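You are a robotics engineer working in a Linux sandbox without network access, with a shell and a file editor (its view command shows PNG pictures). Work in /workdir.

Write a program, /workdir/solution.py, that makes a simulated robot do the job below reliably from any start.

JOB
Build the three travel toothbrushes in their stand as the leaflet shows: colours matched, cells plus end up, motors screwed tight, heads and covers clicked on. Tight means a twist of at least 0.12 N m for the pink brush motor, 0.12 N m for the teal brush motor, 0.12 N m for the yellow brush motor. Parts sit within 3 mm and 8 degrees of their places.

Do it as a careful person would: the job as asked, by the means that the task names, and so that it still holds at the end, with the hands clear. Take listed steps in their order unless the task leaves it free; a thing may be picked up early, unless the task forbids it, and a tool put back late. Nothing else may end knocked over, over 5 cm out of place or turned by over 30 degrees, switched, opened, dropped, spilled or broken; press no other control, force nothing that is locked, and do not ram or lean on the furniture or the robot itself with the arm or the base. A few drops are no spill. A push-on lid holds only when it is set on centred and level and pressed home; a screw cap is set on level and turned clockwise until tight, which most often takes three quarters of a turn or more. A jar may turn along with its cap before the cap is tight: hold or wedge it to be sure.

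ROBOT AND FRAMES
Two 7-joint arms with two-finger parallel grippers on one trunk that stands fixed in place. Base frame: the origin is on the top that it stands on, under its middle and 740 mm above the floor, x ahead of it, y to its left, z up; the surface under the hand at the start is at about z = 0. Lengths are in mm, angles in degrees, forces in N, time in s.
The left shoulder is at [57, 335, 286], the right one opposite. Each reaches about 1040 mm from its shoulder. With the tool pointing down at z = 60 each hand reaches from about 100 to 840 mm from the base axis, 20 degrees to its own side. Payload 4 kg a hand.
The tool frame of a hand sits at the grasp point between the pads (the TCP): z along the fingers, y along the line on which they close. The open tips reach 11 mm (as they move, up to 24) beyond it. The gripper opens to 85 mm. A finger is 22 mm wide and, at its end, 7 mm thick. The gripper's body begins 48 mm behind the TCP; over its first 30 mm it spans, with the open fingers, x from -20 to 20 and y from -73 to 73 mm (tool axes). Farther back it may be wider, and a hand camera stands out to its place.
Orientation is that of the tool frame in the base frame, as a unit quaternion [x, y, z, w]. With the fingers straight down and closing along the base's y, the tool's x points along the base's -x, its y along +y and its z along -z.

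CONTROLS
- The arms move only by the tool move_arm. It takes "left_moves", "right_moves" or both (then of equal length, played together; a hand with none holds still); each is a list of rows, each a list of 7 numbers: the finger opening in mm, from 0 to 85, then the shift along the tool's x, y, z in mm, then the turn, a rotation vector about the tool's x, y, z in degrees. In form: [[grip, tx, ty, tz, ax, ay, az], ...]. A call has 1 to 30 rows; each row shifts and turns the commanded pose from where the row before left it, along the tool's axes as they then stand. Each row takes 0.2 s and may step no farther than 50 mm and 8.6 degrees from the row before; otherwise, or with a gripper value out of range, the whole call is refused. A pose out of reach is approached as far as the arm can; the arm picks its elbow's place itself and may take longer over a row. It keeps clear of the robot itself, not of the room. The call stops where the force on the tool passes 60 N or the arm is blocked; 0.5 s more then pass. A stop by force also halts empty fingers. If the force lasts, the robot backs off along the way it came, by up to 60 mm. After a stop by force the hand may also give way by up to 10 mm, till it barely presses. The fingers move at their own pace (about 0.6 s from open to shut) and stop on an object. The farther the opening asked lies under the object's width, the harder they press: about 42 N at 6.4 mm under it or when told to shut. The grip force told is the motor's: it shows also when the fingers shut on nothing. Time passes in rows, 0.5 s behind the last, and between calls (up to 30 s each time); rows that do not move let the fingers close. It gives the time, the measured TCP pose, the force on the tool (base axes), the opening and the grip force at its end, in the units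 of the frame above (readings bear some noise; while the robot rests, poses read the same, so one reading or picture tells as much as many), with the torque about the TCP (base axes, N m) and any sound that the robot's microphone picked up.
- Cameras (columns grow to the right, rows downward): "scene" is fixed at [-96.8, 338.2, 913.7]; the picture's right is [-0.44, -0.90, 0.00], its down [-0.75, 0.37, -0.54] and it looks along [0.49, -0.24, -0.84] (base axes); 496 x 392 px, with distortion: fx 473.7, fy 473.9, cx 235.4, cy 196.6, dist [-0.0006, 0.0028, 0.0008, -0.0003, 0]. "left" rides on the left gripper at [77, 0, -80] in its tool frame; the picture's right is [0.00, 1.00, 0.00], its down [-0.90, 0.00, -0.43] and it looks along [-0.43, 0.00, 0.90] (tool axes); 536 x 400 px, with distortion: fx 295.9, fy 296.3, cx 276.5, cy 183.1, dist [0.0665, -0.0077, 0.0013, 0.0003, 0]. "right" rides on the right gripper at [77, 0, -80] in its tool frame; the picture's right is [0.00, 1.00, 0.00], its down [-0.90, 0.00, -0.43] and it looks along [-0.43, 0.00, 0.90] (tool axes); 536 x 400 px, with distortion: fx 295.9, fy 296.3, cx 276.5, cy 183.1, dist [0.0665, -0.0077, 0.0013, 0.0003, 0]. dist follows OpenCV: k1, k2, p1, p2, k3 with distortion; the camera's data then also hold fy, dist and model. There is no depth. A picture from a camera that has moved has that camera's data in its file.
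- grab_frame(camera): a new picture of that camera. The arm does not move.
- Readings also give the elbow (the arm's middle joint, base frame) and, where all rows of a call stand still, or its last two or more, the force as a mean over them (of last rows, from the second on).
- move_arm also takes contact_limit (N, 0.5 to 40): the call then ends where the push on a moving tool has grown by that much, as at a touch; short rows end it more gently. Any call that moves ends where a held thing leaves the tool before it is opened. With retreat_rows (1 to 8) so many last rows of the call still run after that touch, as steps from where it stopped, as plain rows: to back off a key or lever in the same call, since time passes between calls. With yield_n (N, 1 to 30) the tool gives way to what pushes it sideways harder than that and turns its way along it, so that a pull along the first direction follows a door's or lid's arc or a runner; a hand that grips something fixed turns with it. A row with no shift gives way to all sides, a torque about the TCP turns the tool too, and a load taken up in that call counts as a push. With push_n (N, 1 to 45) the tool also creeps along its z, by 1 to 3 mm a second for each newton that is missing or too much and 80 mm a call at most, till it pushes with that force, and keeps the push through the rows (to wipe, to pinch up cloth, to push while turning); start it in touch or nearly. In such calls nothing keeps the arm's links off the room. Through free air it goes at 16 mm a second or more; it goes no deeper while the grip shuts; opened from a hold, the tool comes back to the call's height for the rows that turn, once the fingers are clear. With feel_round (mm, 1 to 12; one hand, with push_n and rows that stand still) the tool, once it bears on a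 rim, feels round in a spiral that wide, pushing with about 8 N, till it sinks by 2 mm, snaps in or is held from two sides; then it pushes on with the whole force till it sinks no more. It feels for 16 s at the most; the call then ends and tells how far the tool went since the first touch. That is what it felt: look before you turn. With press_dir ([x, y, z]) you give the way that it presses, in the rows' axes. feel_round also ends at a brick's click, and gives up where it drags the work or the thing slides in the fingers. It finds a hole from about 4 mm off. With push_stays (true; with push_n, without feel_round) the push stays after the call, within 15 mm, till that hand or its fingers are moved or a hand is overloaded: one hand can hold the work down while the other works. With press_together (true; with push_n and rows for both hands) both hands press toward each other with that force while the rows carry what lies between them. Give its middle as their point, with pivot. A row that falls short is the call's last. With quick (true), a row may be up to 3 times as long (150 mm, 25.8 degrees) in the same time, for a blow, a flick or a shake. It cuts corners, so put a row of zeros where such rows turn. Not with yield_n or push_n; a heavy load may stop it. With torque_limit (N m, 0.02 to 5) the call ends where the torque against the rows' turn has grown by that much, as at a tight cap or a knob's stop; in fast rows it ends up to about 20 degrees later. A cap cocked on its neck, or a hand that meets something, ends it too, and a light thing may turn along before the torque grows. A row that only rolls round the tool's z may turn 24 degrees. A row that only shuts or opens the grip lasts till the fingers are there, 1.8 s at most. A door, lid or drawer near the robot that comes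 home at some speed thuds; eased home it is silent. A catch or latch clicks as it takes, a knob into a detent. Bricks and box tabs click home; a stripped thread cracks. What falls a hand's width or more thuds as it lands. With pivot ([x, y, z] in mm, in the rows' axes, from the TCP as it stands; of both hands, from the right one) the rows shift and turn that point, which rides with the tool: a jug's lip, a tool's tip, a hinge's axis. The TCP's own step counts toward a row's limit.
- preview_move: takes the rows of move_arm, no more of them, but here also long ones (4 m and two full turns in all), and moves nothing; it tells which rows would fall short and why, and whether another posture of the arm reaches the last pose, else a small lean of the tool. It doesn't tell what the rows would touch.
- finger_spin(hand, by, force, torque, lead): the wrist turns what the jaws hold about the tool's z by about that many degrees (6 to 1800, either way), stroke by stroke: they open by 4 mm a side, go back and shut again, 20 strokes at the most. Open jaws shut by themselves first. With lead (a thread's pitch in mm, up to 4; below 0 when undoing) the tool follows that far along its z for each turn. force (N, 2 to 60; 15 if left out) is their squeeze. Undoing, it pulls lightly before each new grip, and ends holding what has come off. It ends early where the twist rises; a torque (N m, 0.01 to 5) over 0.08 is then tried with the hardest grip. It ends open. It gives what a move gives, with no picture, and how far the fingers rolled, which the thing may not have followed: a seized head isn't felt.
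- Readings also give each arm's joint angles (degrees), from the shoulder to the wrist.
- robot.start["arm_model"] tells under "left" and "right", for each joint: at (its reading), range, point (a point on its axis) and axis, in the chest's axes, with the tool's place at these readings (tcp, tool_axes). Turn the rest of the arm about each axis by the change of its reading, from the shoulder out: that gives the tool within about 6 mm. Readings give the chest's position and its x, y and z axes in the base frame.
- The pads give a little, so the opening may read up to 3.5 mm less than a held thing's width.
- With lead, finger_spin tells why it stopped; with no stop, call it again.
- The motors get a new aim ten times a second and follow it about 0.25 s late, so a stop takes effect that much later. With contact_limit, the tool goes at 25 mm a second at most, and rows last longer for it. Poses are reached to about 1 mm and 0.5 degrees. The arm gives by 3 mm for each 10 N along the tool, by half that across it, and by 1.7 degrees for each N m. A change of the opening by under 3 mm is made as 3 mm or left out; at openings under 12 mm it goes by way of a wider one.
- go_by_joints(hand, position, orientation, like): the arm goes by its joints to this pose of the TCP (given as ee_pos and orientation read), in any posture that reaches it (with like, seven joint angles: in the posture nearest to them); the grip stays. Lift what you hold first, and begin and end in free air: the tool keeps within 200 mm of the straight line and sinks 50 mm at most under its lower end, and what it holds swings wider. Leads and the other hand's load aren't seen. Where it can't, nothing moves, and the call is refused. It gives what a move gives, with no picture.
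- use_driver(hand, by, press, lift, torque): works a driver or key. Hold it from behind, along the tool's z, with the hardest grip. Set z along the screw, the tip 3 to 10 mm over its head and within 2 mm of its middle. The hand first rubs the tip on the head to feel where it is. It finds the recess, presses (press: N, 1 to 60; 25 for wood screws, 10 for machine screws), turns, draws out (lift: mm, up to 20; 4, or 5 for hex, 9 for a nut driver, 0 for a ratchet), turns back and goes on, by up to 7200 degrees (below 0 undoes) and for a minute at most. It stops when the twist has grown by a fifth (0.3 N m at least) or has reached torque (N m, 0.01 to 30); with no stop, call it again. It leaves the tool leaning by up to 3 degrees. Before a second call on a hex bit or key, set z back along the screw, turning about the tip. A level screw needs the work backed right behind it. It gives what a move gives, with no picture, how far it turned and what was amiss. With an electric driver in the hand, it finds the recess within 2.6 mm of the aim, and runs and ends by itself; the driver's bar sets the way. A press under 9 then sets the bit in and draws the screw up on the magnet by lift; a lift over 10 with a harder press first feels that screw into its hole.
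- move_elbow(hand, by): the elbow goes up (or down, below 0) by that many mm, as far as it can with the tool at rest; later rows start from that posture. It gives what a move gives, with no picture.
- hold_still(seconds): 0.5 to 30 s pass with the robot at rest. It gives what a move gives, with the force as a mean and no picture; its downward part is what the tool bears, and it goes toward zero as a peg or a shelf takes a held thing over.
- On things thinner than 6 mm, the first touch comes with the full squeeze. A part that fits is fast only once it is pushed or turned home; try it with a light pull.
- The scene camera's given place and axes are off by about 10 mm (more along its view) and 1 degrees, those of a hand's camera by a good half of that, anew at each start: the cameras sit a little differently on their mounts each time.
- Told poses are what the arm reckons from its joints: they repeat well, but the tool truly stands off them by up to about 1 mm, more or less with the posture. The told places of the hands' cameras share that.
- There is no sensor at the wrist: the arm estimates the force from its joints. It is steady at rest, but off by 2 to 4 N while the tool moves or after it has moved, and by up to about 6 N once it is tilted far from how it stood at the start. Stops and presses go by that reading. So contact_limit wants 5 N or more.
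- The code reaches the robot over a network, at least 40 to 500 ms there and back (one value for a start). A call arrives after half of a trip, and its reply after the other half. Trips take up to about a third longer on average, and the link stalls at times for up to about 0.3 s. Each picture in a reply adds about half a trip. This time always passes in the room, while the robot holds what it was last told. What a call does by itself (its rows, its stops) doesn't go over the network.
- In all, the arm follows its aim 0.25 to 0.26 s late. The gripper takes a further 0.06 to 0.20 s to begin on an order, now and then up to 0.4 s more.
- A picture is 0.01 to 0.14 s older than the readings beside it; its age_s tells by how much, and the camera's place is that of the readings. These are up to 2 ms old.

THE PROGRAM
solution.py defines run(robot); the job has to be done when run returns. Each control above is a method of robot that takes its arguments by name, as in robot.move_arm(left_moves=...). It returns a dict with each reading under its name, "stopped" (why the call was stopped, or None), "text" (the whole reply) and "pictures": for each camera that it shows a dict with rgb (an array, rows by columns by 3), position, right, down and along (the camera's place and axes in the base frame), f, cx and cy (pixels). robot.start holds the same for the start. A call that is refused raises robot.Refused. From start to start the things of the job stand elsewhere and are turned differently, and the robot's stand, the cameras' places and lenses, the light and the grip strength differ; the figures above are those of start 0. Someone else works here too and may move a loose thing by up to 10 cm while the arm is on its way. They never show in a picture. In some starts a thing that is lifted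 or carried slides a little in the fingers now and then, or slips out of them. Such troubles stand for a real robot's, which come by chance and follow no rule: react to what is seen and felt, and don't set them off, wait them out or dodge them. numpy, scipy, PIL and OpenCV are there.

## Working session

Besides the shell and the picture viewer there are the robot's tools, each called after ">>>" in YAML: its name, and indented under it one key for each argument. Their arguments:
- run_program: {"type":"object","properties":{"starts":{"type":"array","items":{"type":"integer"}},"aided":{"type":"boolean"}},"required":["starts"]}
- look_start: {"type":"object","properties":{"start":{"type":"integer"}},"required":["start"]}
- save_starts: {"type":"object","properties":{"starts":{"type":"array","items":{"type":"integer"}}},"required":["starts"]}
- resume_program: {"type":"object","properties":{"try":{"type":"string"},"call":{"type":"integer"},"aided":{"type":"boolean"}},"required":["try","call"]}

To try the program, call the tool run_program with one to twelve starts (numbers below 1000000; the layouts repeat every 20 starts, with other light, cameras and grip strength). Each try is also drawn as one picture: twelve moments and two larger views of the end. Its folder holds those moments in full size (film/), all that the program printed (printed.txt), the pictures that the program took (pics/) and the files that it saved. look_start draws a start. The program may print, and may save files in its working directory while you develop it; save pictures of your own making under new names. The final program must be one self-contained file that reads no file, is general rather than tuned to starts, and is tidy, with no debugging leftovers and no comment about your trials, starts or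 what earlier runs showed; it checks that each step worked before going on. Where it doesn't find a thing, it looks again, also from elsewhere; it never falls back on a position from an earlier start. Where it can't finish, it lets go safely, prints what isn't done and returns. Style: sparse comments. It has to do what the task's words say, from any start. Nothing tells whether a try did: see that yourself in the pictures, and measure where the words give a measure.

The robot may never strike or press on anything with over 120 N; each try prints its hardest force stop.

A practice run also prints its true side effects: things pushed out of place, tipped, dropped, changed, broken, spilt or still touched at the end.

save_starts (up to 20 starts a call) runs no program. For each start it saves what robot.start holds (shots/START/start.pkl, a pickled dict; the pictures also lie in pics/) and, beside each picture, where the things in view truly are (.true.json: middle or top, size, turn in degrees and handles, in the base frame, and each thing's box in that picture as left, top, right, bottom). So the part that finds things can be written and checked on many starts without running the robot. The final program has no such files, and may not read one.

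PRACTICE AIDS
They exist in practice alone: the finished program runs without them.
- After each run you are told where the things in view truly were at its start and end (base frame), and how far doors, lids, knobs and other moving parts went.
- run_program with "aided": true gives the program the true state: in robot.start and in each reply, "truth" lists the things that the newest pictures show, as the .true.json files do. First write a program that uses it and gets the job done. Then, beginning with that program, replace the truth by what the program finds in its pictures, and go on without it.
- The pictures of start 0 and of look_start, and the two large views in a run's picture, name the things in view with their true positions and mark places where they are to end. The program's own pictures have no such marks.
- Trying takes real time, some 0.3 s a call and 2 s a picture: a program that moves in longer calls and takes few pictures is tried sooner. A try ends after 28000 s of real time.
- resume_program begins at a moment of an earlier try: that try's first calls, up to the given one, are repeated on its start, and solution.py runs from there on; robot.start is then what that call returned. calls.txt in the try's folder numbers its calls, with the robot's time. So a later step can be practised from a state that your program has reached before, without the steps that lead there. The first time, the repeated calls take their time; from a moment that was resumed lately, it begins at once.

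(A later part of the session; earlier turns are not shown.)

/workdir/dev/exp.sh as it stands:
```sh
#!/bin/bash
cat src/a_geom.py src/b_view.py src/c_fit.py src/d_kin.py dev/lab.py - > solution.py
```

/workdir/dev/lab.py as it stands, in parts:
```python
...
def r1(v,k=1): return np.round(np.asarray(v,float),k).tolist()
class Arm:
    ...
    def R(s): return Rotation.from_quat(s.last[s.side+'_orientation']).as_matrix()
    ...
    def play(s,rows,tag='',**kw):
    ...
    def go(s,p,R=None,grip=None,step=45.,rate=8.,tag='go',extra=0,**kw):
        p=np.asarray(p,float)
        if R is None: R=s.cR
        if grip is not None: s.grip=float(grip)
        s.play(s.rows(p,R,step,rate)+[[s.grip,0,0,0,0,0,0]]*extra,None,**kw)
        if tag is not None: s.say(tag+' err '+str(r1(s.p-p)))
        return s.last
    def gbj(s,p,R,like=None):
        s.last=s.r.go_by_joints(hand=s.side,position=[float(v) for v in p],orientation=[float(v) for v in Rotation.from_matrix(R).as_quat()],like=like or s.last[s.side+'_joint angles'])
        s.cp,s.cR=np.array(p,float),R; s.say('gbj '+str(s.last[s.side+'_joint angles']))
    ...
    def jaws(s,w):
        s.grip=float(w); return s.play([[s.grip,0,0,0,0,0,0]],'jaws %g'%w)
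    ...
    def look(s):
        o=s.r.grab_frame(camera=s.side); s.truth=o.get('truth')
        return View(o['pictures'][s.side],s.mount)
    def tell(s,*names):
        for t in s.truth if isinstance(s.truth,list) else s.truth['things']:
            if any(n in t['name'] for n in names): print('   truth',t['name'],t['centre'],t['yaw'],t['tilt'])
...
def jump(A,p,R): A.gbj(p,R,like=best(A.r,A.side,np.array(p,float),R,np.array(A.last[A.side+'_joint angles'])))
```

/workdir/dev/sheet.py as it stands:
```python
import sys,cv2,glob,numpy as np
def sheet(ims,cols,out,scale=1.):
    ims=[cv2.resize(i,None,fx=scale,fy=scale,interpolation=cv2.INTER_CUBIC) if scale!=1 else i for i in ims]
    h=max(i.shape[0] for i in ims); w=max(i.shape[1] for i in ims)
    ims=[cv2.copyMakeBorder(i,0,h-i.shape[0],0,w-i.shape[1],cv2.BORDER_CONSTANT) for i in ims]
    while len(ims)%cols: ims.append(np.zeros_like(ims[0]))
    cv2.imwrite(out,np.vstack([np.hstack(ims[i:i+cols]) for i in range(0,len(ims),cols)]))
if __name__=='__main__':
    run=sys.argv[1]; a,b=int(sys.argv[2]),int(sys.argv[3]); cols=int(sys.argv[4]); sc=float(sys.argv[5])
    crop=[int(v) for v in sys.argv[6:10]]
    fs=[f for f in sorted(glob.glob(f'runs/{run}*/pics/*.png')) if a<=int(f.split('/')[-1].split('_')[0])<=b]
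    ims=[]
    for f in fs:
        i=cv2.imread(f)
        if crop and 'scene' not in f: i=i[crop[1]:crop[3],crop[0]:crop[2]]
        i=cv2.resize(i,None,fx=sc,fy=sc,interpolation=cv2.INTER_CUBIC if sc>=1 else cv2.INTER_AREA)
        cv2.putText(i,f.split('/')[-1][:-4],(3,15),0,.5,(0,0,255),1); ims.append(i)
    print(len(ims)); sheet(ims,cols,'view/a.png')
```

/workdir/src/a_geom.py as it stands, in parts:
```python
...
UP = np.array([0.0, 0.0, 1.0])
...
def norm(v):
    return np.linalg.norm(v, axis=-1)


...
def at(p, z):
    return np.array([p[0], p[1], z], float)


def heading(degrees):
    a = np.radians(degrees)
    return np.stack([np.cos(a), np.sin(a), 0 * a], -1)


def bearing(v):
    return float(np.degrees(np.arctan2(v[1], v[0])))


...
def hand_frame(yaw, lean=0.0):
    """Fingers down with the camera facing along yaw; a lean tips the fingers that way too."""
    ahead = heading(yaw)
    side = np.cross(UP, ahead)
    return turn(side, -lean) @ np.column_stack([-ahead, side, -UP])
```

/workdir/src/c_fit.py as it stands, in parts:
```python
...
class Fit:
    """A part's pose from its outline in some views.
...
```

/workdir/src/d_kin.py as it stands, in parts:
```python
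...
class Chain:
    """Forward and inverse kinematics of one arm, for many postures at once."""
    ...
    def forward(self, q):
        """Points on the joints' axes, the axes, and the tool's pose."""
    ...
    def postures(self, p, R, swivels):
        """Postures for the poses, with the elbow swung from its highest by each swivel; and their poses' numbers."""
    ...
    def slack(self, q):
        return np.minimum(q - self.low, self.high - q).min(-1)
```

>>> resume_program:
  try: "014_start0"
  call: 395
  aided: true

```text
start 0: the program ran to its end; ended at 541 s after 13 calls; force stops 0; side effects: none; picture: runs/015_start0/film.png
truly, at the start (base frame, mm): stone toothbrush stand middle [438.0, 73.0, 12.0], turned -4.0 degrees; pink brush handle middle [448.0, -1.0, 29.0], turned -146.0 degrees; battery cell middle [650.0, 126.0, 25.0], turned -49.0 degrees; black seal ring middle [718.0, 16.0, 19.0], turned 180.0 degrees; teal brush handle middle [481.0, -85.0, 29.0], turned 86.0 degrees; battery cell middle [646.0, -23.0, 33.0], turned 38.0 degrees; black seal ring middle [660.0, 16.0, 19.0], turned 180.0 degrees; yellow brush handle middle [748.0, 95.0, 29.0], turned 164.0 degrees; battery cell middle [589.0, 147.0, 25.0], turned -99.0 degrees; black seal ring middle [602.0, 16.0, 19.0], turned 180.0 degrees; pink brush motor middle [221.0, 206.0, 13.0], turned 139.0 degrees; pink brush head middle [174.0, 29.0, 42.0], turned -173.0 degrees; pink brush cover middle [320.0, -32.0, 13.0], turned 78.0 degrees; teal brush motor middle [111.0, 159.0, 13.0], turned -26.0 degrees; teal brush head middle [117.0, 22.0, 42.0], turned -173.0 degrees; teal brush cover middle [406.0, -56.0, 13.0], turned -7.0 degrees
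truly, at the end (base frame, mm): stone toothbrush stand middle [438.0, 72.0, 12.0], turned -4.0 degrees; pink brush handle middle [369.0, 76.0, 33.0], turned 165.0 degrees; battery cell middle [650.0, 126.0, 25.0], turned -49.0 degrees; black seal ring middle [718.0, 16.0, 19.0], turned -180.0 degrees; teal brush handle middle [481.0, -85.0, 29.0], turned 86.0 degrees; battery cell middle [645.0, -23.0, 33.0], turned 38.0 degrees; black seal ring middle [660.0, 16.0, 19.0], turned -180.0 degrees; yellow brush handle middle [748.0, 95.0, 29.0], turned 164.0 degrees; black seal ring middle [368.0, 76.0, 50.0], turned 144.0 degrees; pink brush motor middle [369.0, 76.0, 83.0], turned 86.0 degrees; pink brush head middle [368.0, 77.0, 134.0], turned 177.0 degrees; pink brush cover middle [327.0, -96.0, 13.0], turned -11.0 degrees; teal brush motor middle [111.0, 159.0, 13.0], turned -26.0 degrees; teal brush head middle [117.0, 22.0, 42.0], turned -173.0 degrees; teal brush cover middle [406.0, -56.0, 13.0], turned -7.0 degrees; yellow brush motor middle [144.0, -121.0, 13.0], turned 136.0 degrees
[523.4] ease p [371.1, 76.4, 129.3] F [-1.0, 0.0, 10.2] M [-0.01, -0.1, 0.01] w 12.4 gf 42.0 
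[525.0] jaws 24 p [371.0, 76.5, 129.3] F [0.0, -0.3, -0.7] M [0.02, -0.1, -0.01] w 24.4 gf 0.1 
[526.8] go err [-1.8, 1.1, -5.1] p [369.2, 77.6, 209.9] F [-0.8, -0.3, -1.4] M [0.04, -0.2, -0.06] w 24.4 gf 0.1 
[528.0] jaws 60 p [369.8, 77.4, 209.8] F [-0.8, -0.7, -1.2] M [0.16, -0.16, -0.01] w 60.4 gf 0.1 
   truth pink brush handle [369.0, 76.0, 33.0] 165.0 0
   truth pink brush motor [369.0, 76.0, 83.0] 86.0 0
   truth pink brush head [368.0, 77.0, 134.0] 177.0 1
   truth pink brush cover [320.0, -32.0, 13.0] 78.0 90
[530.3] gbj [68.3, 23.9, 20.4, 94.9, -9.1, 62.9, -123.6] p [320.1, -31.1, 215.9] F [-0.3, 0.0, -0.8] M [0.0, -0.01, 0.08] w 60.4 gf 0.0 
[532.6] go err [-0.4, -0.6, -0.4] p [319.6, -32.6, 79.6] F [-0.8, 0.7, 0.4] M [-0.04, -0.2, 0.06] w 60.4 gf 0.0 
[534.0] go err [-0.3, 0.4, 0.4] p [319.7, -31.6, 215.4] F [-0.5, -0.5, -1.5] M [0.16, -0.06, -0.08] w 60.4 gf 0.0 
[537.8] gbj [54.0, 23.6, -0.3, 94.2, 0.3, 62.3, -64.6] p [320.0, -32.5, 215.3] F [-0.5, 1.2, -1.8] M [-0.1, -0.11, 0.12] w 60.4 gf 0.0 
[539.4] go err [-0.2, -0.4, 0.4] p [319.8, -32.4, 80.4] F [-0.3, 0.2, -0.1] M [0.06, -0.12, 0.13] w 60.4 gf 0.1 
[540.9] go err [-0.1, -0.5, 0.3] p [319.9, -32.5, 215.3] F [-0.8, -0.2, -1.1] M [0.05, -0.13, -0.05] w 60.4 gf 0.1 
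[311.27, -73.08, 12.8] 78.0 0.0
```

```bash
cd /workdir && cat runs/015_start0/calls.txt | tail -14; python dev/sheet.py 015 450 999 3 1.0; ls runs/015_start0/pics | tail -8
```

```text
395 522.5 s grab_frame
396 523.4 s move_arm
397 525.0 s move_arm
398 526.8 s move_arm
399 528.0 s move_arm
400 528.2 s grab_frame
401 530.3 s go_by_joints
402 532.6 s move_arm
403 532.7 s grab_frame
404 534.0 s move_arm
405 537.8 s go_by_joints
406 539.4 s move_arm
407 539.5 s grab_frame
408 540.9 s move_arm
4
451_left.json
451_left.png
456_left.json
456_left.png
459_left.json
459_left.png
463_left.json
463_left.png
```

View /workdir/view/a.png

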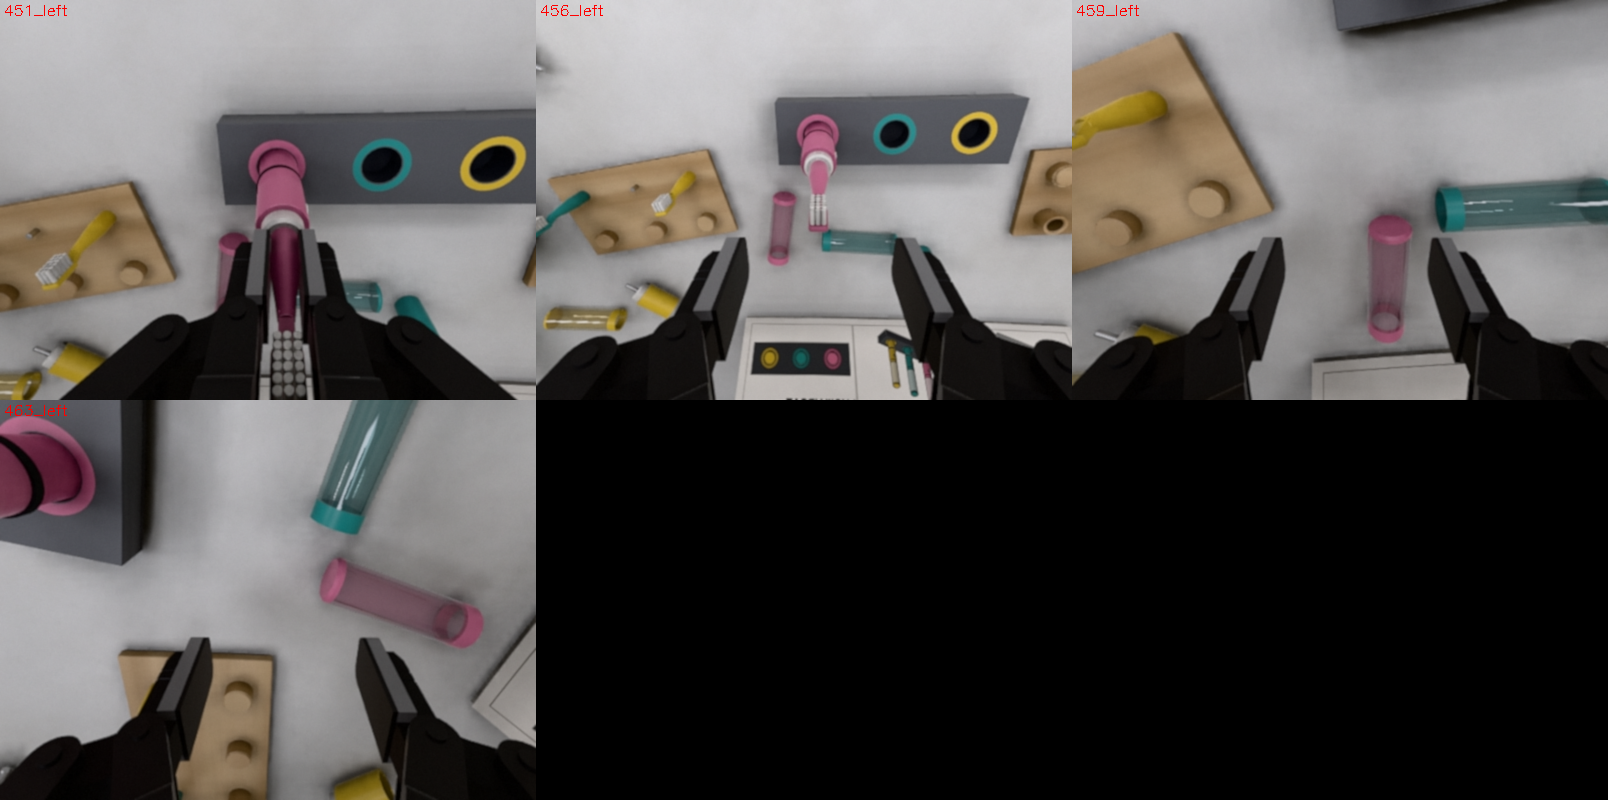

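View /workdir/runs/015_start0/film.png

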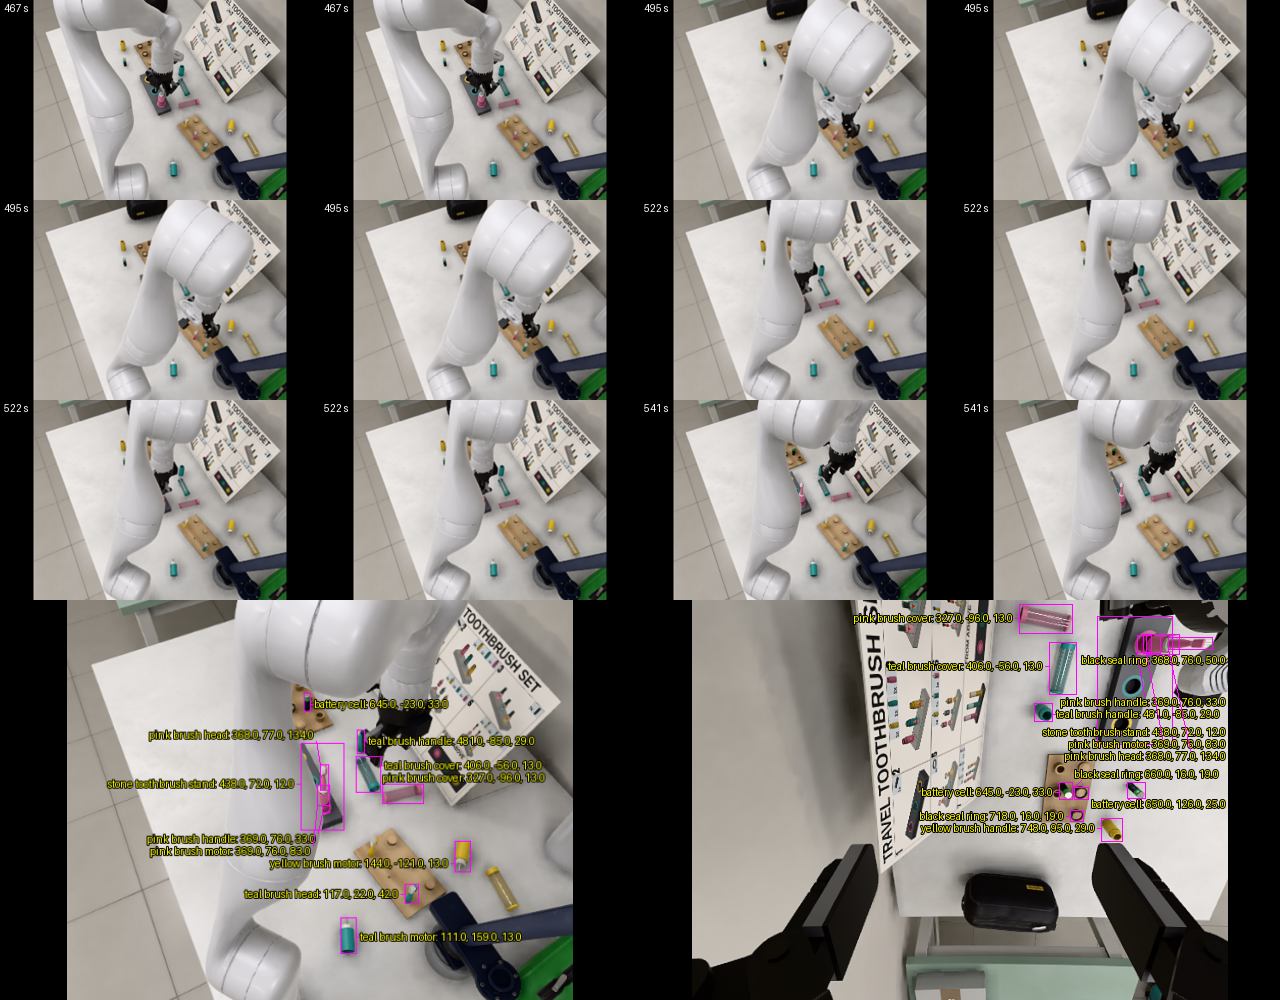

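```bash
cd /workdir && dev/exp.sh <<'EOF'
def run(robot):
    A=Arm(robot,'left'); vs=[]
    hh=np.array([368.6,77.2,4])
    c=np.array([327,-96,12.8]); ax=heading(80)
    for y in (-150,-100):
        jump(A,at(c,215),hand_frame(y)); A.go(at(c,90),extra=2); vs.append(A.look())
        if y==-150: A.go(at(c,215))
    f=Fit(vs,'cover','pink',c-42*ax,ax,(5,5,.01,0,0,5),pivot=42); print(r1(f.base,2),bearing(f.axis),f.match)
    c=f.base+42*f.axis; ax=f.axis
    A.go(at(c,60),hand_frame(bearing(ax)+180),grip=42); A.go(at(c,27),step=12,extra=2); vs.append(A.look()); A.jaws(22.5); vs.append(A.look()); A.go(at(c,230))
    c=np.array([330,230,12.8]); jump(A,at(c,150),hand_frame(-90)); A.go(at(c,28),step=25,extra=2); A.jaws(42); A.go(at(c,120),extra=2); vs.append(A.look()); A.tell('pink brush cover')
    ax=heading(90); f=Fit(vs[-1:],'cover','pink',c-42*ax,ax,(5,5,.01,0,0,5),pivot=42); print(r1(f.base,2),bearing(f.axis),f.match)
    ax=f.axis; g=f.base+62*ax; R=hand_frame(bearing(ax),-45); P=g-13*R[:,2]+3*UP
    jump(A,P-80*R[:,2]+40*UP,R); A.go(P-60*R[:,2],extra=2); vs.append(A.look()); A.go(P,step=12,extra=2); vs.append(A.look()); A.jaws(22.5); vs.append(A.look())
    inb,ina=R.T@(f.base-A.p),R.T@ax
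    A.go(at(P,200),extra=2); vs.append(A.look())
    R2=hand_frame(-94,45); print('axis',R2@ina)
    jump(A,at(hh,215)-R2@inb,R2); A.go(at(hh,178)-R2@inb,step=12,extra=2); vs.append(A.look()); A.tell('pink')
    A.go(at(hh,140)-R2@inb,step=4,contact_limit=6,extra=2); vs.append(A.look()); A.tell('pink')
    A.go(at(hh,88)-R2@inb,step=4,contact_limit=6,extra=2); vs.append(A.look()); A.tell('pink')
    A.jaws(42); vs.append(A.look()); A.tell('pink'); A.go(A.p-60*R2[:,2],step=20); A.go(at(A.p,260))
    jump(A,at(hh,240),hand_frame(-94)); A.jaws(0); vs.append(A.look()); A.go(at(hh,195),step=3,contact_limit=6); A.tell('pink')
    for push in (10,16,22,28,34):
        o=A.play([[0,0,0,0,0,0,0]]*6,'push %g'%push,push_n=push); vs.append(A.look()); A.tell('pink brush cover')
        if 'heard' in o['text']: break
    A.go(at(A.p,260),step=15); A.jaws(85); vs.append(A.look()); A.tell('pink')
    pickle.dump([v.pic for v in vs],open('shots.pkl','wb'))
EOF
```

```text
(no output)
```

>>> resume_program:
  try: "015_start0"
  call: 408
  aided: true

```text
start 0: the program crashed; ended at 583 s after 28 calls; force stops 0; side effects: tb cover pink is still touched; picture: runs/016_start0/film.png
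truly, at the start (base frame, mm): stone toothbrush stand middle [438.0, 73.0, 12.0], turned -4.0 degrees; pink brush handle middle [448.0, -1.0, 29.0], turned -146.0 degrees; battery cell middle [650.0, 126.0, 25.0], turned -49.0 degrees; black seal ring middle [718.0, 16.0, 19.0], turned 180.0 degrees; teal brush handle middle [481.0, -85.0, 29.0], turned 86.0 degrees; battery cell middle [646.0, -23.0, 33.0], turned 38.0 degrees; black seal ring middle [660.0, 16.0, 19.0], turned 180.0 degrees; yellow brush handle middle [748.0, 95.0, 29.0], turned 164.0 degrees; battery cell middle [589.0, 147.0, 25.0], turned -99.0 degrees; black seal ring middle [602.0, 16.0, 19.0], turned 180.0 degrees; pink brush motor middle [221.0, 206.0, 13.0], turned 139.0 degrees; pink brush head middle [174.0, 29.0, 42.0], turned -173.0 degrees; pink brush cover middle [320.0, -32.0, 13.0], turned 78.0 degrees; teal brush motor middle [111.0, 159.0, 13.0], turned -26.0 degrees; teal brush head middle [117.0, 22.0, 42.0], turned -173.0 degrees; teal brush cover middle [406.0, -56.0, 13.0], turned -7.0 degrees
truly, at the end (base frame, mm): stone toothbrush stand middle [438.0, 72.0, 12.0], turned -3.0 degrees; pink brush handle middle [368.0, 75.0, 33.0], turned 171.0 degrees; battery cell middle [650.0, 126.0, 25.0], turned -49.0 degrees; black seal ring middle [718.0, 16.0, 19.0], turned -180.0 degrees; teal brush handle middle [481.0, -85.0, 29.0], turned 86.0 degrees; battery cell middle [645.0, -23.0, 33.0], turned 38.0 degrees; black seal ring middle [660.0, 16.0, 19.0], turned -180.0 degrees; yellow brush handle middle [748.0, 95.0, 29.0], turned 164.0 degrees; black seal ring middle [368.0, 74.0, 50.0], turned 150.0 degrees; pink brush motor middle [368.0, 75.0, 83.0], turned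 92.0 degrees; pink brush head middle [368.0, 75.0, 134.0], turned -176.0 degrees; pink brush cover middle [330.0, 234.0, 188.0], turned 0.0 degrees; teal brush motor middle [111.0, 159.0, 13.0], turned -26.0 degrees; teal brush head middle [117.0, 22.0, 42.0], turned -173.0 degrees; teal brush cover middle [406.0, -56.0, 13.0], turned -7.0 degrees; yellow brush motor middle [144.0, -121.0, 13.0], turned 136.0 degrees
108.8] p [330.1, 229.9, 150.3] F [-0.9, 0.0, -0.9] M [-0.02, -0.21, 0.01] w 24.8 gf 19.6 
[563.8] go err [-0.3, 2.1, 2.3] p [329.7, 232.1, 30.3] F [0.2, 5.7, 8.9] M [-0.19, -0.1, 0.1] w 24.8 gf 19.5 
[565.2] jaws 42 p [329.5, 232.3, 30.0] F [-0.3, 0.4, 0.1] M [0.02, -0.04, 0.12] w 42.0 gf 0.1 
[566.9] go err [-0.5, -0.7, 0.2] p [329.5, 229.3, 120.2] F [0.1, 0.7, -1.2] M [0.03, -0.1, 0.0] w 42.0 gf 0.0 
   truth pink brush cover [329.0, 233.0, 13.0] 0.0 90
[330.02, 191.41, 12.8] 90.06707921821689 0.639344262295082
[574.9] gbj [-35.9, 33.7, 2.3, 126.3, 138.4, -59.8, -17.5] p [330.3, 318.9, 121.3] F [-0.2, -0.1, -1.5] M [-0.06, -0.23, 0.01] w 42.0 gf 0.1 
[576.3] go err [-0.1, -0.6, -0.0] p [329.8, 304.4, 67.4] F [0.1, -0.9, -0.6] M [0.09, -0.12, -0.1] w 42.0 gf 0.0 
[578.6] go err [-0.3, -0.5, 0.2] p [329.6, 262.1, 25.2] F [-0.6, 0.1, 0.0] M [0.08, -0.05, 0.04] w 42.0 gf 0.1 
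[580.5] jaws 22.5 p [329.7, 262.2, 25.2] F [-0.5, 0.3, 0.2] M [0.07, -0.09, 0.01] w 25.2 gf 16.5 
[582.5] go err [-0.4, 0.1, 0.1] p [329.5, 262.7, 200.1] F [-0.8, -1.1, -1.1] M [-0.02, -0.26, 0.11] w 25.2 gf 16.7 
axis [3.59562856e-09 5.14198841e-08 1.00000000e+00]
Traceback (most recent call last):
  File "solution.py", line 464, in run
    jump(A,at(hh,215)-R2@inb,R2); A.go(at(hh,178)-R2@inb,step=12,extra=2); vs.append(A.look()); A.tell('pink')
    ~~~~^^^^^^^^^^^^^^^^^^^^^^^^
  File "solution.py", line 446, in jump
    def jump(A,p,R): A.gbj(p,R,like=best(A.r,A.side,np.array(p,float),R,np.array(A.last[A.side+'_joint angles'])))
                     ~~~~~^^^^^^^^^^^^^^^^^^^^^^^^^^^^^^^^^^^^^^^^^^^^^^^^^^^^^^^^^^^^^^^^^^^^^^^^^^^^^^^^^^^^^^^^
  File "solution.py", line 417, in gbj
    s.last=s.r.go_by_joints(hand=s.side,position=[float(v) for v in p],orientation=[float(v) for v in Rotation.from_matrix(R).as_quat()],like=like or s.last[s.side+'_joint angles'])
           ~~~~~~~~~~~~~~~~^^^^^^^^^^^^^^^^^^^^^^^^^^^^^^^^^^^^^^^^^^^^^^^^^^^^^^^^^^^^^^^^^^^^^^^^^^^^^^^^^^^^^^^^^^^^^^^^^^^^^^^^^^^^^^^^^^^^^^^^^^^^^^^^^^^^^^^^^^^^^^^^^^^^^^^^^^
Refused: it found no way there; nothing moved
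```

```bash
cd /workdir && tail -1 runs/016_start0/calls.txt; head -14 runs/016_start0/printed.txt | cut -c1-160; dev/exp.sh <<'EOF'
def run(robot):
    A=Arm(robot,'left'); vs=[]; A.grip=22.5
    hh=np.array([368.3,75.8,4])
    ax=heading(90.07); g=np.array([330.02,191.41,12.8]); R=hand_frame(90.07,-45)
    inb,ina=R.T@(g-[329.7,262.2,25.2]),R.T@ax
    for y,l in ((90,-20),(120,0),(180,0),(-130,0),(-94,20)):
        jump(A,np.array([350,180,290.]),hand_frame(y,l))
    R2=hand_frame(-94,45)
    jump(A,at(hh,215)-R2@inb,R2); A.go(at(hh,178)-R2@inb,step=12,extra=2); vs.append(A.look()); A.tell('pink')
    A.go(at(hh,140)-R2@inb,step=4,contact_limit=6,extra=2); vs.append(A.look()); A.tell('pink')
    A.go(at(hh,88)-R2@inb,step=4,contact_limit=6,extra=2); vs.append(A.look()); A.tell('pink')
    A.jaws(42); vs.append(A.look()); A.tell('pink'); A.go(A.p-60*R2[:,2],step=20); A.go(at(A.p,260))
    jump(A,at(hh,250),hand_frame(-94)); A.jaws(0); vs.append(A.look()); A.go(at(hh,195),step=3,contact_limit=6); A.tell('pink')
    for push in (10,16,22,28,34):
        o=A.play([[0,0,0,0,0,0,0]]*6,'push %g'%push,push_n=push); vs.append(A.look()); A.tell('pink brush cover')
        if 'heard' in o['text']: break
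    A.go(at(A.p,260),step=15); A.jaws(85); vs.append(A.look()); A.tell('pink')
    pickle.dump([v.pic for v in vs],open('shots.pkl','wb'))
EOF
```

```text
435 582.6 s grab_frame
[542.9] gbj [57.9, 30.7, 0.1, 82.4, 0.1, 67.1, -87.6] p [327.5, -96.2, 214.9] F [-0.5, 0.7, -0.2] M [-0.08, -0.14, -0.01] w 60.4 gf 0.1 
[544.5] go err [0.2, -0.1, -0.3] p [327.2, -96.1, 89.7] F [-0.4, 0.9, -0.1] M [-0.13, -0.11, 0.05] w 60.4 gf 0.1 
[545.9] go err [-0.1, 0.2, 0.9] p [326.9, -95.8, 215.9] F [-0.5, 0.2, -1.6] M [-0.03, -0.2, 0.05] w 60.0 gf 0.1 
[549.2] gbj [58.7, 30.4, 1.3, 82.8, -0.5, 66.6, -137.6] p [326.8, -96.1, 214.9] F [-1.1, 0.6, -0.3] M [-0.04, -0.2, 0.03] w 60.4 gf 0.1 
[550.8] go err [-0.6, -0.4, 0.0] p [326.4, -96.4, 90.0] F [-0.5, 0.3, -0.6] M [-0.09, -0.08, 0.06] w 60.4 gf 0.0 
[319.79, -137.68, 12.8] 78.91763433837635 0.6598360655737705
[552.3] go err [-0.5, -0.0, -0.6] p [327.4, -96.5, 59.4] F [-1.3, 0.1, 0.1] M [-0.03, -0.3, 0.03] w 42.4 gf 0.0 
[554.1] go err [0.1, -0.3, 0.1] p [328.0, -96.8, 27.1] F [0.2, -0.3, 0.4] M [0.08, -0.08, 0.08] w 42.4 gf 0.0 
[555.7] jaws 22.5 p [328.0, -96.8, 27.1] F [0.2, -0.3, 0.5] M [0.08, -0.03, 0.08] w 25.2 gf 20.6 
[558.2] go err [-0.2, -0.0, -0.9] p [327.7, -96.5, 229.1] F [-0.2, 0.0, -1.3] M [0.09, -0.15, 0.02] w 25.2 gf 20.4 
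[561.8] gbj [22.5, 11.3, 2.9, 128.1, -1.0, 40.5, -108.8] p [330.1, 229.9, 150.3] F [-0.9, 0.0, -0.9] M [-0.02, -0.21, 0.01] w 24.8 gf 19.6 
[563.8] go err [-0.3, 2.1, 2.3] p [329.7, 232.1, 30.3] F [0.2, 5.7, 8.9] M [-0.19, -0.1, 0.1] w 24.8 gf 19.5 
[565.2] jaws 42 p [329.5, 232.3, 30.0] F [-0.3, 0.4, 0.1] M [0.02, -0.04, 0.12] w 42.0 gf 0.1 
[566.9] go err [-0.5, -0.7, 0.2] p [329.5, 229.3, 120.2] F [0.1, 0.7, -1.2] M [0.03, -0.1, 0.0] w 42.0 gf 0.0 
```

>>> resume_program:
  try: "016_start0"
  call: 435
  aided: true

```text
start 0: the program crashed; ended at 583 s after 1 calls; force stops 0; side effects: tb cover pink is still touched; picture: runs/017_start0/film.png
truly, at the start (base frame, mm): stone toothbrush stand middle [438.0, 73.0, 12.0], turned -4.0 degrees; pink brush handle middle [448.0, -1.0, 29.0], turned -146.0 degrees; battery cell middle [650.0, 126.0, 25.0], turned -49.0 degrees; black seal ring middle [718.0, 16.0, 19.0], turned 180.0 degrees; teal brush handle middle [481.0, -85.0, 29.0], turned 86.0 degrees; battery cell middle [646.0, -23.0, 33.0], turned 38.0 degrees; black seal ring middle [660.0, 16.0, 19.0], turned 180.0 degrees; yellow brush handle middle [748.0, 95.0, 29.0], turned 164.0 degrees; battery cell middle [589.0, 147.0, 25.0], turned -99.0 degrees; black seal ring middle [602.0, 16.0, 19.0], turned 180.0 degrees; pink brush motor middle [221.0, 206.0, 13.0], turned 139.0 degrees; pink brush head middle [174.0, 29.0, 42.0], turned -173.0 degrees; pink brush cover middle [320.0, -32.0, 13.0], turned 78.0 degrees; teal brush motor middle [111.0, 159.0, 13.0], turned -26.0 degrees; teal brush head middle [117.0, 22.0, 42.0], turned -173.0 degrees; teal brush cover middle [406.0, -56.0, 13.0], turned -7.0 degrees
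truly, at the end (base frame, mm): stone toothbrush stand middle [438.0, 72.0, 12.0], turned -3.0 degrees; pink brush handle middle [368.0, 75.0, 33.0], turned 171.0 degrees; battery cell middle [650.0, 126.0, 25.0], turned -49.0 degrees; black seal ring middle [718.0, 16.0, 19.0], turned -180.0 degrees; teal brush handle middle [481.0, -85.0, 29.0], turned 86.0 degrees; battery cell middle [645.0, -23.0, 33.0], turned 38.0 degrees; black seal ring middle [660.0, 16.0, 19.0], turned -180.0 degrees; yellow brush handle middle [748.0, 95.0, 29.0], turned 164.0 degrees; black seal ring middle [368.0, 74.0, 50.0], turned 150.0 degrees; pink brush motor middle [368.0, 75.0, 83.0], turned 92.0 degrees; pink brush head middle [368.0, 75.0, 134.0], turned -176.0 degrees; pink brush cover middle [330.0, 234.0, 188.0], turned 0.0 degrees; teal brush motor middle [111.0, 159.0, 13.0], turned -26.0 degrees; teal brush head middle [117.0, 22.0, 42.0], turned -173.0 degrees; teal brush cover middle [406.0, -56.0, 13.0], turned -7.0 degrees; yellow brush motor middle [144.0, -121.0, 13.0], turned 136.0 degrees
Traceback (most recent call last):
  File "solution.py", line 453, in run
    jump(A,np.array([350,180,290.]),hand_frame(y,l))
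    ~~~~^^^^^^^^^^^^^^^^^^^^^^^^^^^^^^^^^^^^^^^^^^^^
  File "solution.py", line 446, in jump
    def jump(A,p,R): A.gbj(p,R,like=best(A.r,A.side,np.array(p,float),R,np.array(A.last[A.side+'_joint angles'])))
                     ~~~~~^^^^^^^^^^^^^^^^^^^^^^^^^^^^^^^^^^^^^^^^^^^^^^^^^^^^^^^^^^^^^^^^^^^^^^^^^^^^^^^^^^^^^^^^
  File "solution.py", line 417, in gbj
    s.last=s.r.go_by_joints(hand=s.side,position=[float(v) for v in p],orientation=[float(v) for v in Rotation.from_matrix(R).as_quat()],like=like or s.last[s.side+'_joint angles'])
           ~~~~~~~~~~~~~~~~^^^^^^^^^^^^^^^^^^^^^^^^^^^^^^^^^^^^^^^^^^^^^^^^^^^^^^^^^^^^^^^^^^^^^^^^^^^^^^^^^^^^^^^^^^^^^^^^^^^^^^^^^^^^^^^^^^^^^^^^^^^^^^^^^^^^^^^^^^^^^^^^^^^^^^^^^^
Refused: it found no way there; nothing moved
```

```bash
cd /workdir && dev/exp.sh <<'EOF'
def run(robot):
    A=Arm(robot,'left'); vs=[]; A.grip=22.5
    print(A.last['left_joint angles'],A.last['right_joint angles'],A.last['right_ee_pos'])
    ch=Chain(robot.start,'left'); print(ch.low,ch.high)
    for y,l in ((90,-20),(120,0),(180,0),(-130,0),(-94,20)):
        p,R=np.array([350,180,290.]),hand_frame(y,l); q0=np.array(A.last['left_joint angles'])
        q,_=ch.postures(p[None],R[None],np.arange(-90,91,15.))
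        pts=ch.forward(q)[0]; cost=0.3*norm(q-q0)+3*np.maximum(0,25-ch.slack(q))-0.5*pts[:,3,2]
        for k in np.argsort(cost)[:12]:
            path=ch.forward(np.linspace(q0,q[k],30))[2]
            print(y,l,r1(q[k],0),'lowest',r1(path[:,2].min()),'off',r1(norm(path-np.linspace(path[0],path[-1],30)).max()))
            try: A.gbj(p,R,like=[float(v) for v in q[k]]); break
            except robot.Refused as e: print('  ',e)
EOF
```

```text
(no output)
```

>>> resume_program:
  try: "016_start0"
  call: 435
  aided: true

```text
start 0: the program ran to its end; ended at 614 s after 20 calls; force stops 0; side effects: tb cover pink is still touched; picture: runs/018_start0/film.png
truly, at the start (base frame, mm): stone toothbrush stand middle [438.0, 73.0, 12.0], turned -4.0 degrees; pink brush handle middle [448.0, -1.0, 29.0], turned -146.0 degrees; battery cell middle [650.0, 126.0, 25.0], turned -49.0 degrees; black seal ring middle [718.0, 16.0, 19.0], turned 180.0 degrees; teal brush handle middle [481.0, -85.0, 29.0], turned 86.0 degrees; battery cell middle [646.0, -23.0, 33.0], turned 38.0 degrees; black seal ring middle [660.0, 16.0, 19.0], turned 180.0 degrees; yellow brush handle middle [748.0, 95.0, 29.0], turned 164.0 degrees; battery cell middle [589.0, 147.0, 25.0], turned -99.0 degrees; black seal ring middle [602.0, 16.0, 19.0], turned 180.0 degrees; pink brush motor middle [221.0, 206.0, 13.0], turned 139.0 degrees; pink brush head middle [174.0, 29.0, 42.0], turned -173.0 degrees; pink brush cover middle [320.0, -32.0, 13.0], turned 78.0 degrees; teal brush motor middle [111.0, 159.0, 13.0], turned -26.0 degrees; teal brush head middle [117.0, 22.0, 42.0], turned -173.0 degrees; teal brush cover middle [406.0, -56.0, 13.0], turned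 -7.0 degrees
truly, at the end (base frame, mm): stone toothbrush stand middle [438.0, 72.0, 12.0], turned -3.0 degrees; pink brush handle middle [368.0, 75.0, 33.0], turned 171.0 degrees; battery cell middle [650.0, 126.0, 25.0], turned -49.0 degrees; black seal ring middle [718.0, 16.0, 19.0], turned -180.0 degrees; teal brush handle middle [481.0, -85.0, 29.0], turned 86.0 degrees; battery cell middle [645.0, -23.0, 33.0], turned 38.0 degrees; black seal ring middle [660.0, 16.0, 19.0], turned -180.0 degrees; yellow brush handle middle [748.0, 95.0, 29.0], turned 164.0 degrees; black seal ring middle [368.0, 74.0, 50.0], turned 150.0 degrees; pink brush motor middle [368.0, 75.0, 83.0], turned 92.0 degrees; pink brush head middle [368.0, 75.0, 134.0], turned -176.0 degrees; pink brush cover middle [350.0, 180.0, 259.0], turned 98.0 degrees; teal brush motor middle [111.0, 159.0, 13.0], turned -26.0 degrees; teal brush head middle [117.0, 22.0, 42.0], turned -173.0 degrees; teal brush cover middle [406.0, -56.0, 13.0], turned -7.0 degrees; yellow brush motor middle [144.0, -121.0, 13.0], turned 136.0 degrees
0, 150.0, -82.0, -106.0] lowest 290.0 off 65.3
[591.4] gbj [-89.4, -32.4, -79.6, 104.1, 148.1, -83.3, -104.4] p [350.0, 179.2, 289.8] F [-0.8, 0.1, -0.1] M [-0.05, -0.22, 0.09] w 25.2 gf 16.0 
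180 0 [-32.0, 14.0, -72.0, 104.0, 14.0, 72.0, -43.0] lowest 289.7 off 387.1
   it found no way there; nothing moved
180 0 [-95.0, -13.0, -107.0, 104.0, -13.0, 73.0, -8.0] lowest 289.7 off 381.4
   it found no way there; nothing moved
180 0 [27.0, 4.0, 0.0, 106.0, -0.0, 70.0, -27.0] lowest 289.7 off 428.6
   it found no way there; nothing moved
180 0 [-37.0, 23.0, -86.0, 104.0, 24.0, 75.0, -55.0] lowest 289.7 off 379.1
   it found no way there; nothing moved
180 0 [-92.0, -40.0, -73.0, 104.0, 142.0, -90.0, -156.0] lowest 289.6 off 1.0
[595.1] gbj [-92.9, -41.2, -72.0, 104.0, 141.3, -90.9, -154.3] p [350.2, 180.3, 289.9] F [-0.3, 1.0, -0.5] M [-0.15, -0.12, 0.1] w 25.2 gf 16.7 
-130 0 [-32.0, 14.0, -72.0, 104.0, 14.0, 72.0, -93.0] lowest 289.8 off 397.8
   it found no way there; nothing moved
-130 0 [-95.0, -13.0, -107.0, 104.0, -13.0, 73.0, -58.0] lowest 289.8 off 392.5
   it found no way there; nothing moved
-130 0 [27.0, 4.0, 0.0, 106.0, -0.0, 70.0, -77.0] lowest 289.8 off 454.6
   it found no way there; nothing moved
-130 0 [-37.0, 23.0, -86.0, 104.0, 24.0, 75.0, -105.0] lowest 289.8 off 385.7
   it found no way there; nothing moved
-130 0 [-89.0, -21.0, -92.0, 104.0, -22.0, 76.0, -48.0] lowest 289.8 off 408.0
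   it found no way there; nothing moved
-130 0 [-36.0, 32.0, -95.0, 104.0, 33.0, 81.0, -117.0] lowest 289.8 off 379.0
   it found no way there; nothing moved
-130 0 [94.0, 8.0, 75.0, 107.0, -8.0, 71.0, -66.0] lowest 289.8 off 496.3
   it found no way there; nothing moved
-130 0 [-89.0, -30.0, -82.0, 104.0, -30.0, 82.0, -36.0] lowest 289.8 off 422.9
   it found no way there; nothing moved
-130 0 [138.0, -9.0, 105.0, 107.0, 9.0, 71.0, -86.0] lowest 289.8 off 523.9
   it found no way there; nothing moved
-130 0 [135.0, -22.0, 88.0, 107.0, 22.0, 75.0, -103.0] lowest 289.8 off 539.3
   it found no way there; nothing moved
-130 0 [-89.0, -30.0, -82.0, 104.0, 150.0, -82.0, 144.0] lowest 289.5 off 2.0
[611.8] gbj [-89.0, -28.6, -83.6, 103.9, 151.3, -80.9, 141.1] p [350.2, 179.4, 289.6] F [-1.0, 1.5, -0.8] M [-0.19, -0.13, 0.05] w 25.2 gf 17.0 
-94 20 [-103.0, -12.0, -97.0, 110.0, 147.0, -75.0, 111.0] lowest 284.4 off 5.7
[614.1] gbj [-102.8, -12.9, -95.7, 110.2, 146.6, -75.7, 112.1] p [350.4, 179.8, 289.4] F [-0.2, -0.1, -1.3] M [-0.08, -0.16, -0.04] w 25.2 gf 16.2
```

```bash
cd /workdir && tail -1 runs/018_start0/calls.txt; sed -i 's/cost=0.3\*norm(q-q0)+3\*np.maximum(0,25-ch.slack(q))-0.5\*pts\[:,3,2\]/cost=norm(q-q0)+3*np.maximum(0,15-ch.slack(q))-0.3*pts[:,3,2]+500*(q[:,5]*q0[5]<0)/' dev/lab.py; dev/exp.sh <<'EOF'
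def run(robot):
    A=Arm(robot,'left'); vs=[]; A.grip=22.5
    hh=np.array([368.3,75.5,4])
    ax=heading(90.07); g=np.array([330.02,191.41,12.8]); R=hand_frame(90.07,-45)
    inb,ina=R.T@(g-[329.7,262.2,25.2]),R.T@ax
    R2=hand_frame(-94,45)
    jump(A,at(hh,215)-R2@inb,R2); A.go(at(hh,178)-R2@inb,step=12,extra=2); vs.append(A.look()); A.tell('pink')
    A.go(at(hh,140)-R2@inb,step=4,contact_limit=6,extra=2); vs.append(A.look()); A.tell('pink')
    A.go(at(hh,88)-R2@inb,step=4,contact_limit=6,extra=2); vs.append(A.look()); A.tell('pink')
    A.jaws(42); vs.append(A.look()); A.tell('pink'); A.go(A.p-60*R2[:,2],step=20); A.go(at(A.p,260))
    jump(A,at(hh,250),hand_frame(-94)); A.jaws(0); vs.append(A.look()); A.go(at(hh,195),step=3,contact_limit=6); A.tell('pink')
    for push in (10,16,22,28,34):
        o=A.play([[0,0,0,0,0,0,0]]*6,'push %g'%push,push_n=push); vs.append(A.look()); A.tell('pink brush cover')
        if 'heard' in o['text']: break
    A.go(at(A.p,260),step=15); A.jaws(85); vs.append(A.look()); A.tell('pink')
    pickle.dump([v.pic for v in vs],open('shots.pkl','wb'))
EOF
```

```text
440 614.1 s go_by_joints
```

>>> resume_program:
  try: "018_start0"
  call: 455
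  aided: true

```text
refused: call: 1 to 440 in that try
```

>>> resume_program:
  try: "018_start0"
  call: 440
  aided: true

```text
start 0: the program ran to its end; ended at 644 s after 22 calls; force stops 0; side effects: none; picture: runs/019_start0/film.png
truly, at the start (base frame, mm): stone toothbrush stand middle [438.0, 73.0, 12.0], turned -4.0 degrees; pink brush handle middle [448.0, -1.0, 29.0], turned -146.0 degrees; battery cell middle [650.0, 126.0, 25.0], turned -49.0 degrees; black seal ring middle [718.0, 16.0, 19.0], turned 180.0 degrees; teal brush handle middle [481.0, -85.0, 29.0], turned 86.0 degrees; battery cell middle [646.0, -23.0, 33.0], turned 38.0 degrees; black seal ring middle [660.0, 16.0, 19.0], turned 180.0 degrees; yellow brush handle middle [748.0, 95.0, 29.0], turned 164.0 degrees; battery cell middle [589.0, 147.0, 25.0], turned -99.0 degrees; black seal ring middle [602.0, 16.0, 19.0], turned 180.0 degrees; pink brush motor middle [221.0, 206.0, 13.0], turned 139.0 degrees; pink brush head middle [174.0, 29.0, 42.0], turned -173.0 degrees; pink brush cover middle [320.0, -32.0, 13.0], turned 78.0 degrees; teal brush motor middle [111.0, 159.0, 13.0], turned -26.0 degrees; teal brush head middle [117.0, 22.0, 42.0], turned -173.0 degrees; teal brush cover middle [406.0, -56.0, 13.0], turned -7.0 degrees
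truly, at the end (base frame, mm): stone toothbrush stand middle [438.0, 72.0, 12.0], turned -3.0 degrees; pink brush handle middle [368.0, 75.0, 33.0], turned 171.0 degrees; battery cell middle [650.0, 126.0, 25.0], turned -49.0 degrees; black seal ring middle [718.0, 16.0, 19.0], turned -180.0 degrees; teal brush handle middle [481.0, -85.0, 29.0], turned 86.0 degrees; battery cell middle [645.0, -23.0, 33.0], turned 38.0 degrees; black seal ring middle [660.0, 16.0, 19.0], turned -180.0 degrees; yellow brush handle middle [748.0, 95.0, 29.0], turned 164.0 degrees; black seal ring middle [368.0, 74.0, 50.0], turned 150.0 degrees; pink brush motor middle [368.0, 75.0, 83.0], turned 92.0 degrees; pink brush head middle [368.0, 75.0, 134.0], turned -176.0 degrees; pink brush cover middle [368.0, 75.0, 134.0], turned 97.0 degrees; teal brush motor middle [111.0, 159.0, 13.0], turned -26.0 degrees; teal brush head middle [117.0, 22.0, 42.0], turned -173.0 degrees; teal brush cover middle [406.0, -56.0, 13.0], turned -7.0 degrees; yellow brush motor middle [144.0, -121.0, 13.0], turned 136.0 degrees
623.3] go err [0.7, -0.3, 4.7] p [370.1, 87.6, 163.5] F [-0.8, 0.1, 1.4] M [0.09, -0.12, 0.02] w 25.2 gf 16.1 ["stopped in row 14 (left hand): the force on the tool changed by as much as was asked; the commanded pose now lies on the row's line, as far along as the tool got"]
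   truth pink brush handle [368.0, 75.0, 33.0] 171.0 0
   truth pink brush motor [369.0, 75.0, 83.0] 92.0 0
   truth pink brush head [369.0, 74.0, 134.0] -176.0 1
   truth pink brush cover [369.0, 74.0, 135.0] 97.0 0
[624.6] jaws 42 p [370.0, 87.6, 163.4] F [-0.7, -0.1, 0.1] M [0.05, -0.13, -0.01] w 42.4 gf 0.0 
   truth pink brush handle [368.0, 75.0, 33.0] 171.0 0
   truth pink brush motor [368.0, 75.0, 83.0] 92.0 0
   truth pink brush head [368.0, 75.0, 134.0] -176.0 1
   truth pink brush cover [369.0, 75.0, 135.0] 97.0 0
[626.1] go err [0.4, 0.8, 0.8] p [373.4, 130.7, 206.6] F [-0.6, -1.3, -0.2] M [0.22, -0.29, 0.02] w 42.4 gf 0.1 
[627.1] go err [-0.2, 0.3, 0.7] p [373.2, 131.0, 260.7] F [-0.6, -0.6, -1.7] M [-0.14, -0.21, -0.07] w 42.4 gf 0.1 
[630.8] gbj [-97.3, -29.1, -110.7, 97.3, 151.6, -74.0, 86.5] p [368.6, 75.4, 249.4] F [-0.5, 1.0, -0.8] M [-0.23, -0.23, 0.06] w 42.4 gf 0.0 
[632.0] jaws 0 p [368.4, 75.3, 249.9] F [0.1, 0.8, -0.1] M [-0.16, -0.19, 0.09] w 0.0 gf 31.4 
[636.6] go err [0.5, 0.1, 5.9] p [368.8, 75.6, 200.9] F [-0.3, 0.2, 1.8] M [0.05, -0.06, 0.08] w 0.0 gf 31.5 ["stopped in row 19 (left hand): the force on the tool changed by as much as was asked; the commanded pose now lies on the row's line, as far along as the tool got"]
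   truth pink brush handle [368.0, 75.0, 33.0] 171.0 0
   truth pink brush motor [368.0, 75.0, 83.0] 92.0 0
   truth pink brush head [368.0, 75.0, 134.0] -176.0 1
   truth pink brush cover [369.0, 75.0, 135.0] 97.0 0
[638.4] push 10 p [369.5, 75.6, 200.9] F [-0.4, 0.9, 9.7] M [0.02, 0.07, 0.08] w 0.0 gf 31.6 
   truth pink brush cover [369.0, 75.0, 135.0] 97.0 0
[640.4] push 16 p [370.2, 75.4, 199.8] F [-1.2, 1.7, 16.3] M [0.0, 0.07, 0.13] w 0.0 gf 32.3 ['heard: snap']
   truth pink brush cover [370.0, 75.0, 134.0] 97.0 1
[642.1] go err [-1.6, 0.1, -6.0] p [368.6, 75.5, 254.0] F [-0.1, 0.1, -0.9] M [0.09, -0.11, 0.01] w 0.0 gf 31.8 
[643.9] jaws 85 p [368.6, 75.5, 253.5] F [-0.2, 0.0, -1.0] M [0.1, -0.1, 0.03] w 85.2 gf 0.1 
   truth pink brush handle [368.0, 75.0, 33.0] 171.0 0
   truth pink brush motor [368.0, 75.0, 83.0] 92.0 0
   truth pink brush head [368.0, 75.0, 134.0] -176.0 1
   truth pink brush cover [368.0, 75.0, 134.0] 97.0 0
```

```bash
cd /workdir && head -14 runs/019_start0/printed.txt | cut -c1-150; ls runs/019_start0/pics | tail -22 | grep png | tr '\n' ' '; python dev/sheet.py 019 470 999 5 1.1 140 0 420 400
```

```text
[614.6] gbj [-128.6, -20.9, -114.6, 116.0, 118.9, -84.9, 132.6] p [369.5, 87.3, 285.6] F [-0.4, -0.6, -0.5] M [-0.1, -0.18, -0.04] w 25.2 gf 16.7 
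[616.4] go err [0.2, -0.7, 0.1] p [369.6, 87.2, 248.9] F [-0.7, -0.6, 0.1] M [0.15, -0.17, -0.02] w 25.2 gf 16.3 
   truth pink brush handle [368.0, 75.0, 33.0] 171.0 0
   truth pink brush motor [368.0, 75.0, 83.0] 92.0 0
   truth pink brush head [368.0, 75.0, 134.0] -176.0 1
   truth pink brush cover [368.0, 74.0, 221.0] 97.0 0
[619.6] go err [0.1, -0.3, -0.3] p [369.5, 87.6, 210.5] F [-0.8, -0.1, -1.0] M [0.0, -0.2, 0.11] w 25.2 gf 16.3 
   truth pink brush handle [368.0, 75.0, 33.0] 171.0 0
   truth pink brush motor [368.0, 75.0, 83.0] 92.0 0
   truth pink brush head [368.0, 75.0, 134.0] -176.0 1
   truth pink brush cover [368.0, 75.0, 182.0] 97.0 0
[623.3] go err [0.7, -0.3, 4.7] p [370.1, 87.6, 163.5] F [-0.8, 0.1, 1.4] M [0.09, -0.12, 0.02] w 25.2 gf 16.1 ["stopped in row 14 (left hand): the fo
   truth pink brush handle [368.0, 75.0, 33.0] 171.0 0
   truth pink brush motor [369.0, 75.0, 83.0] 92.0 0
507_left.png 509_left.png 511_left.png 513_left.png 518_left.png 521_left.png 523_left.png 526_left.png 8
```

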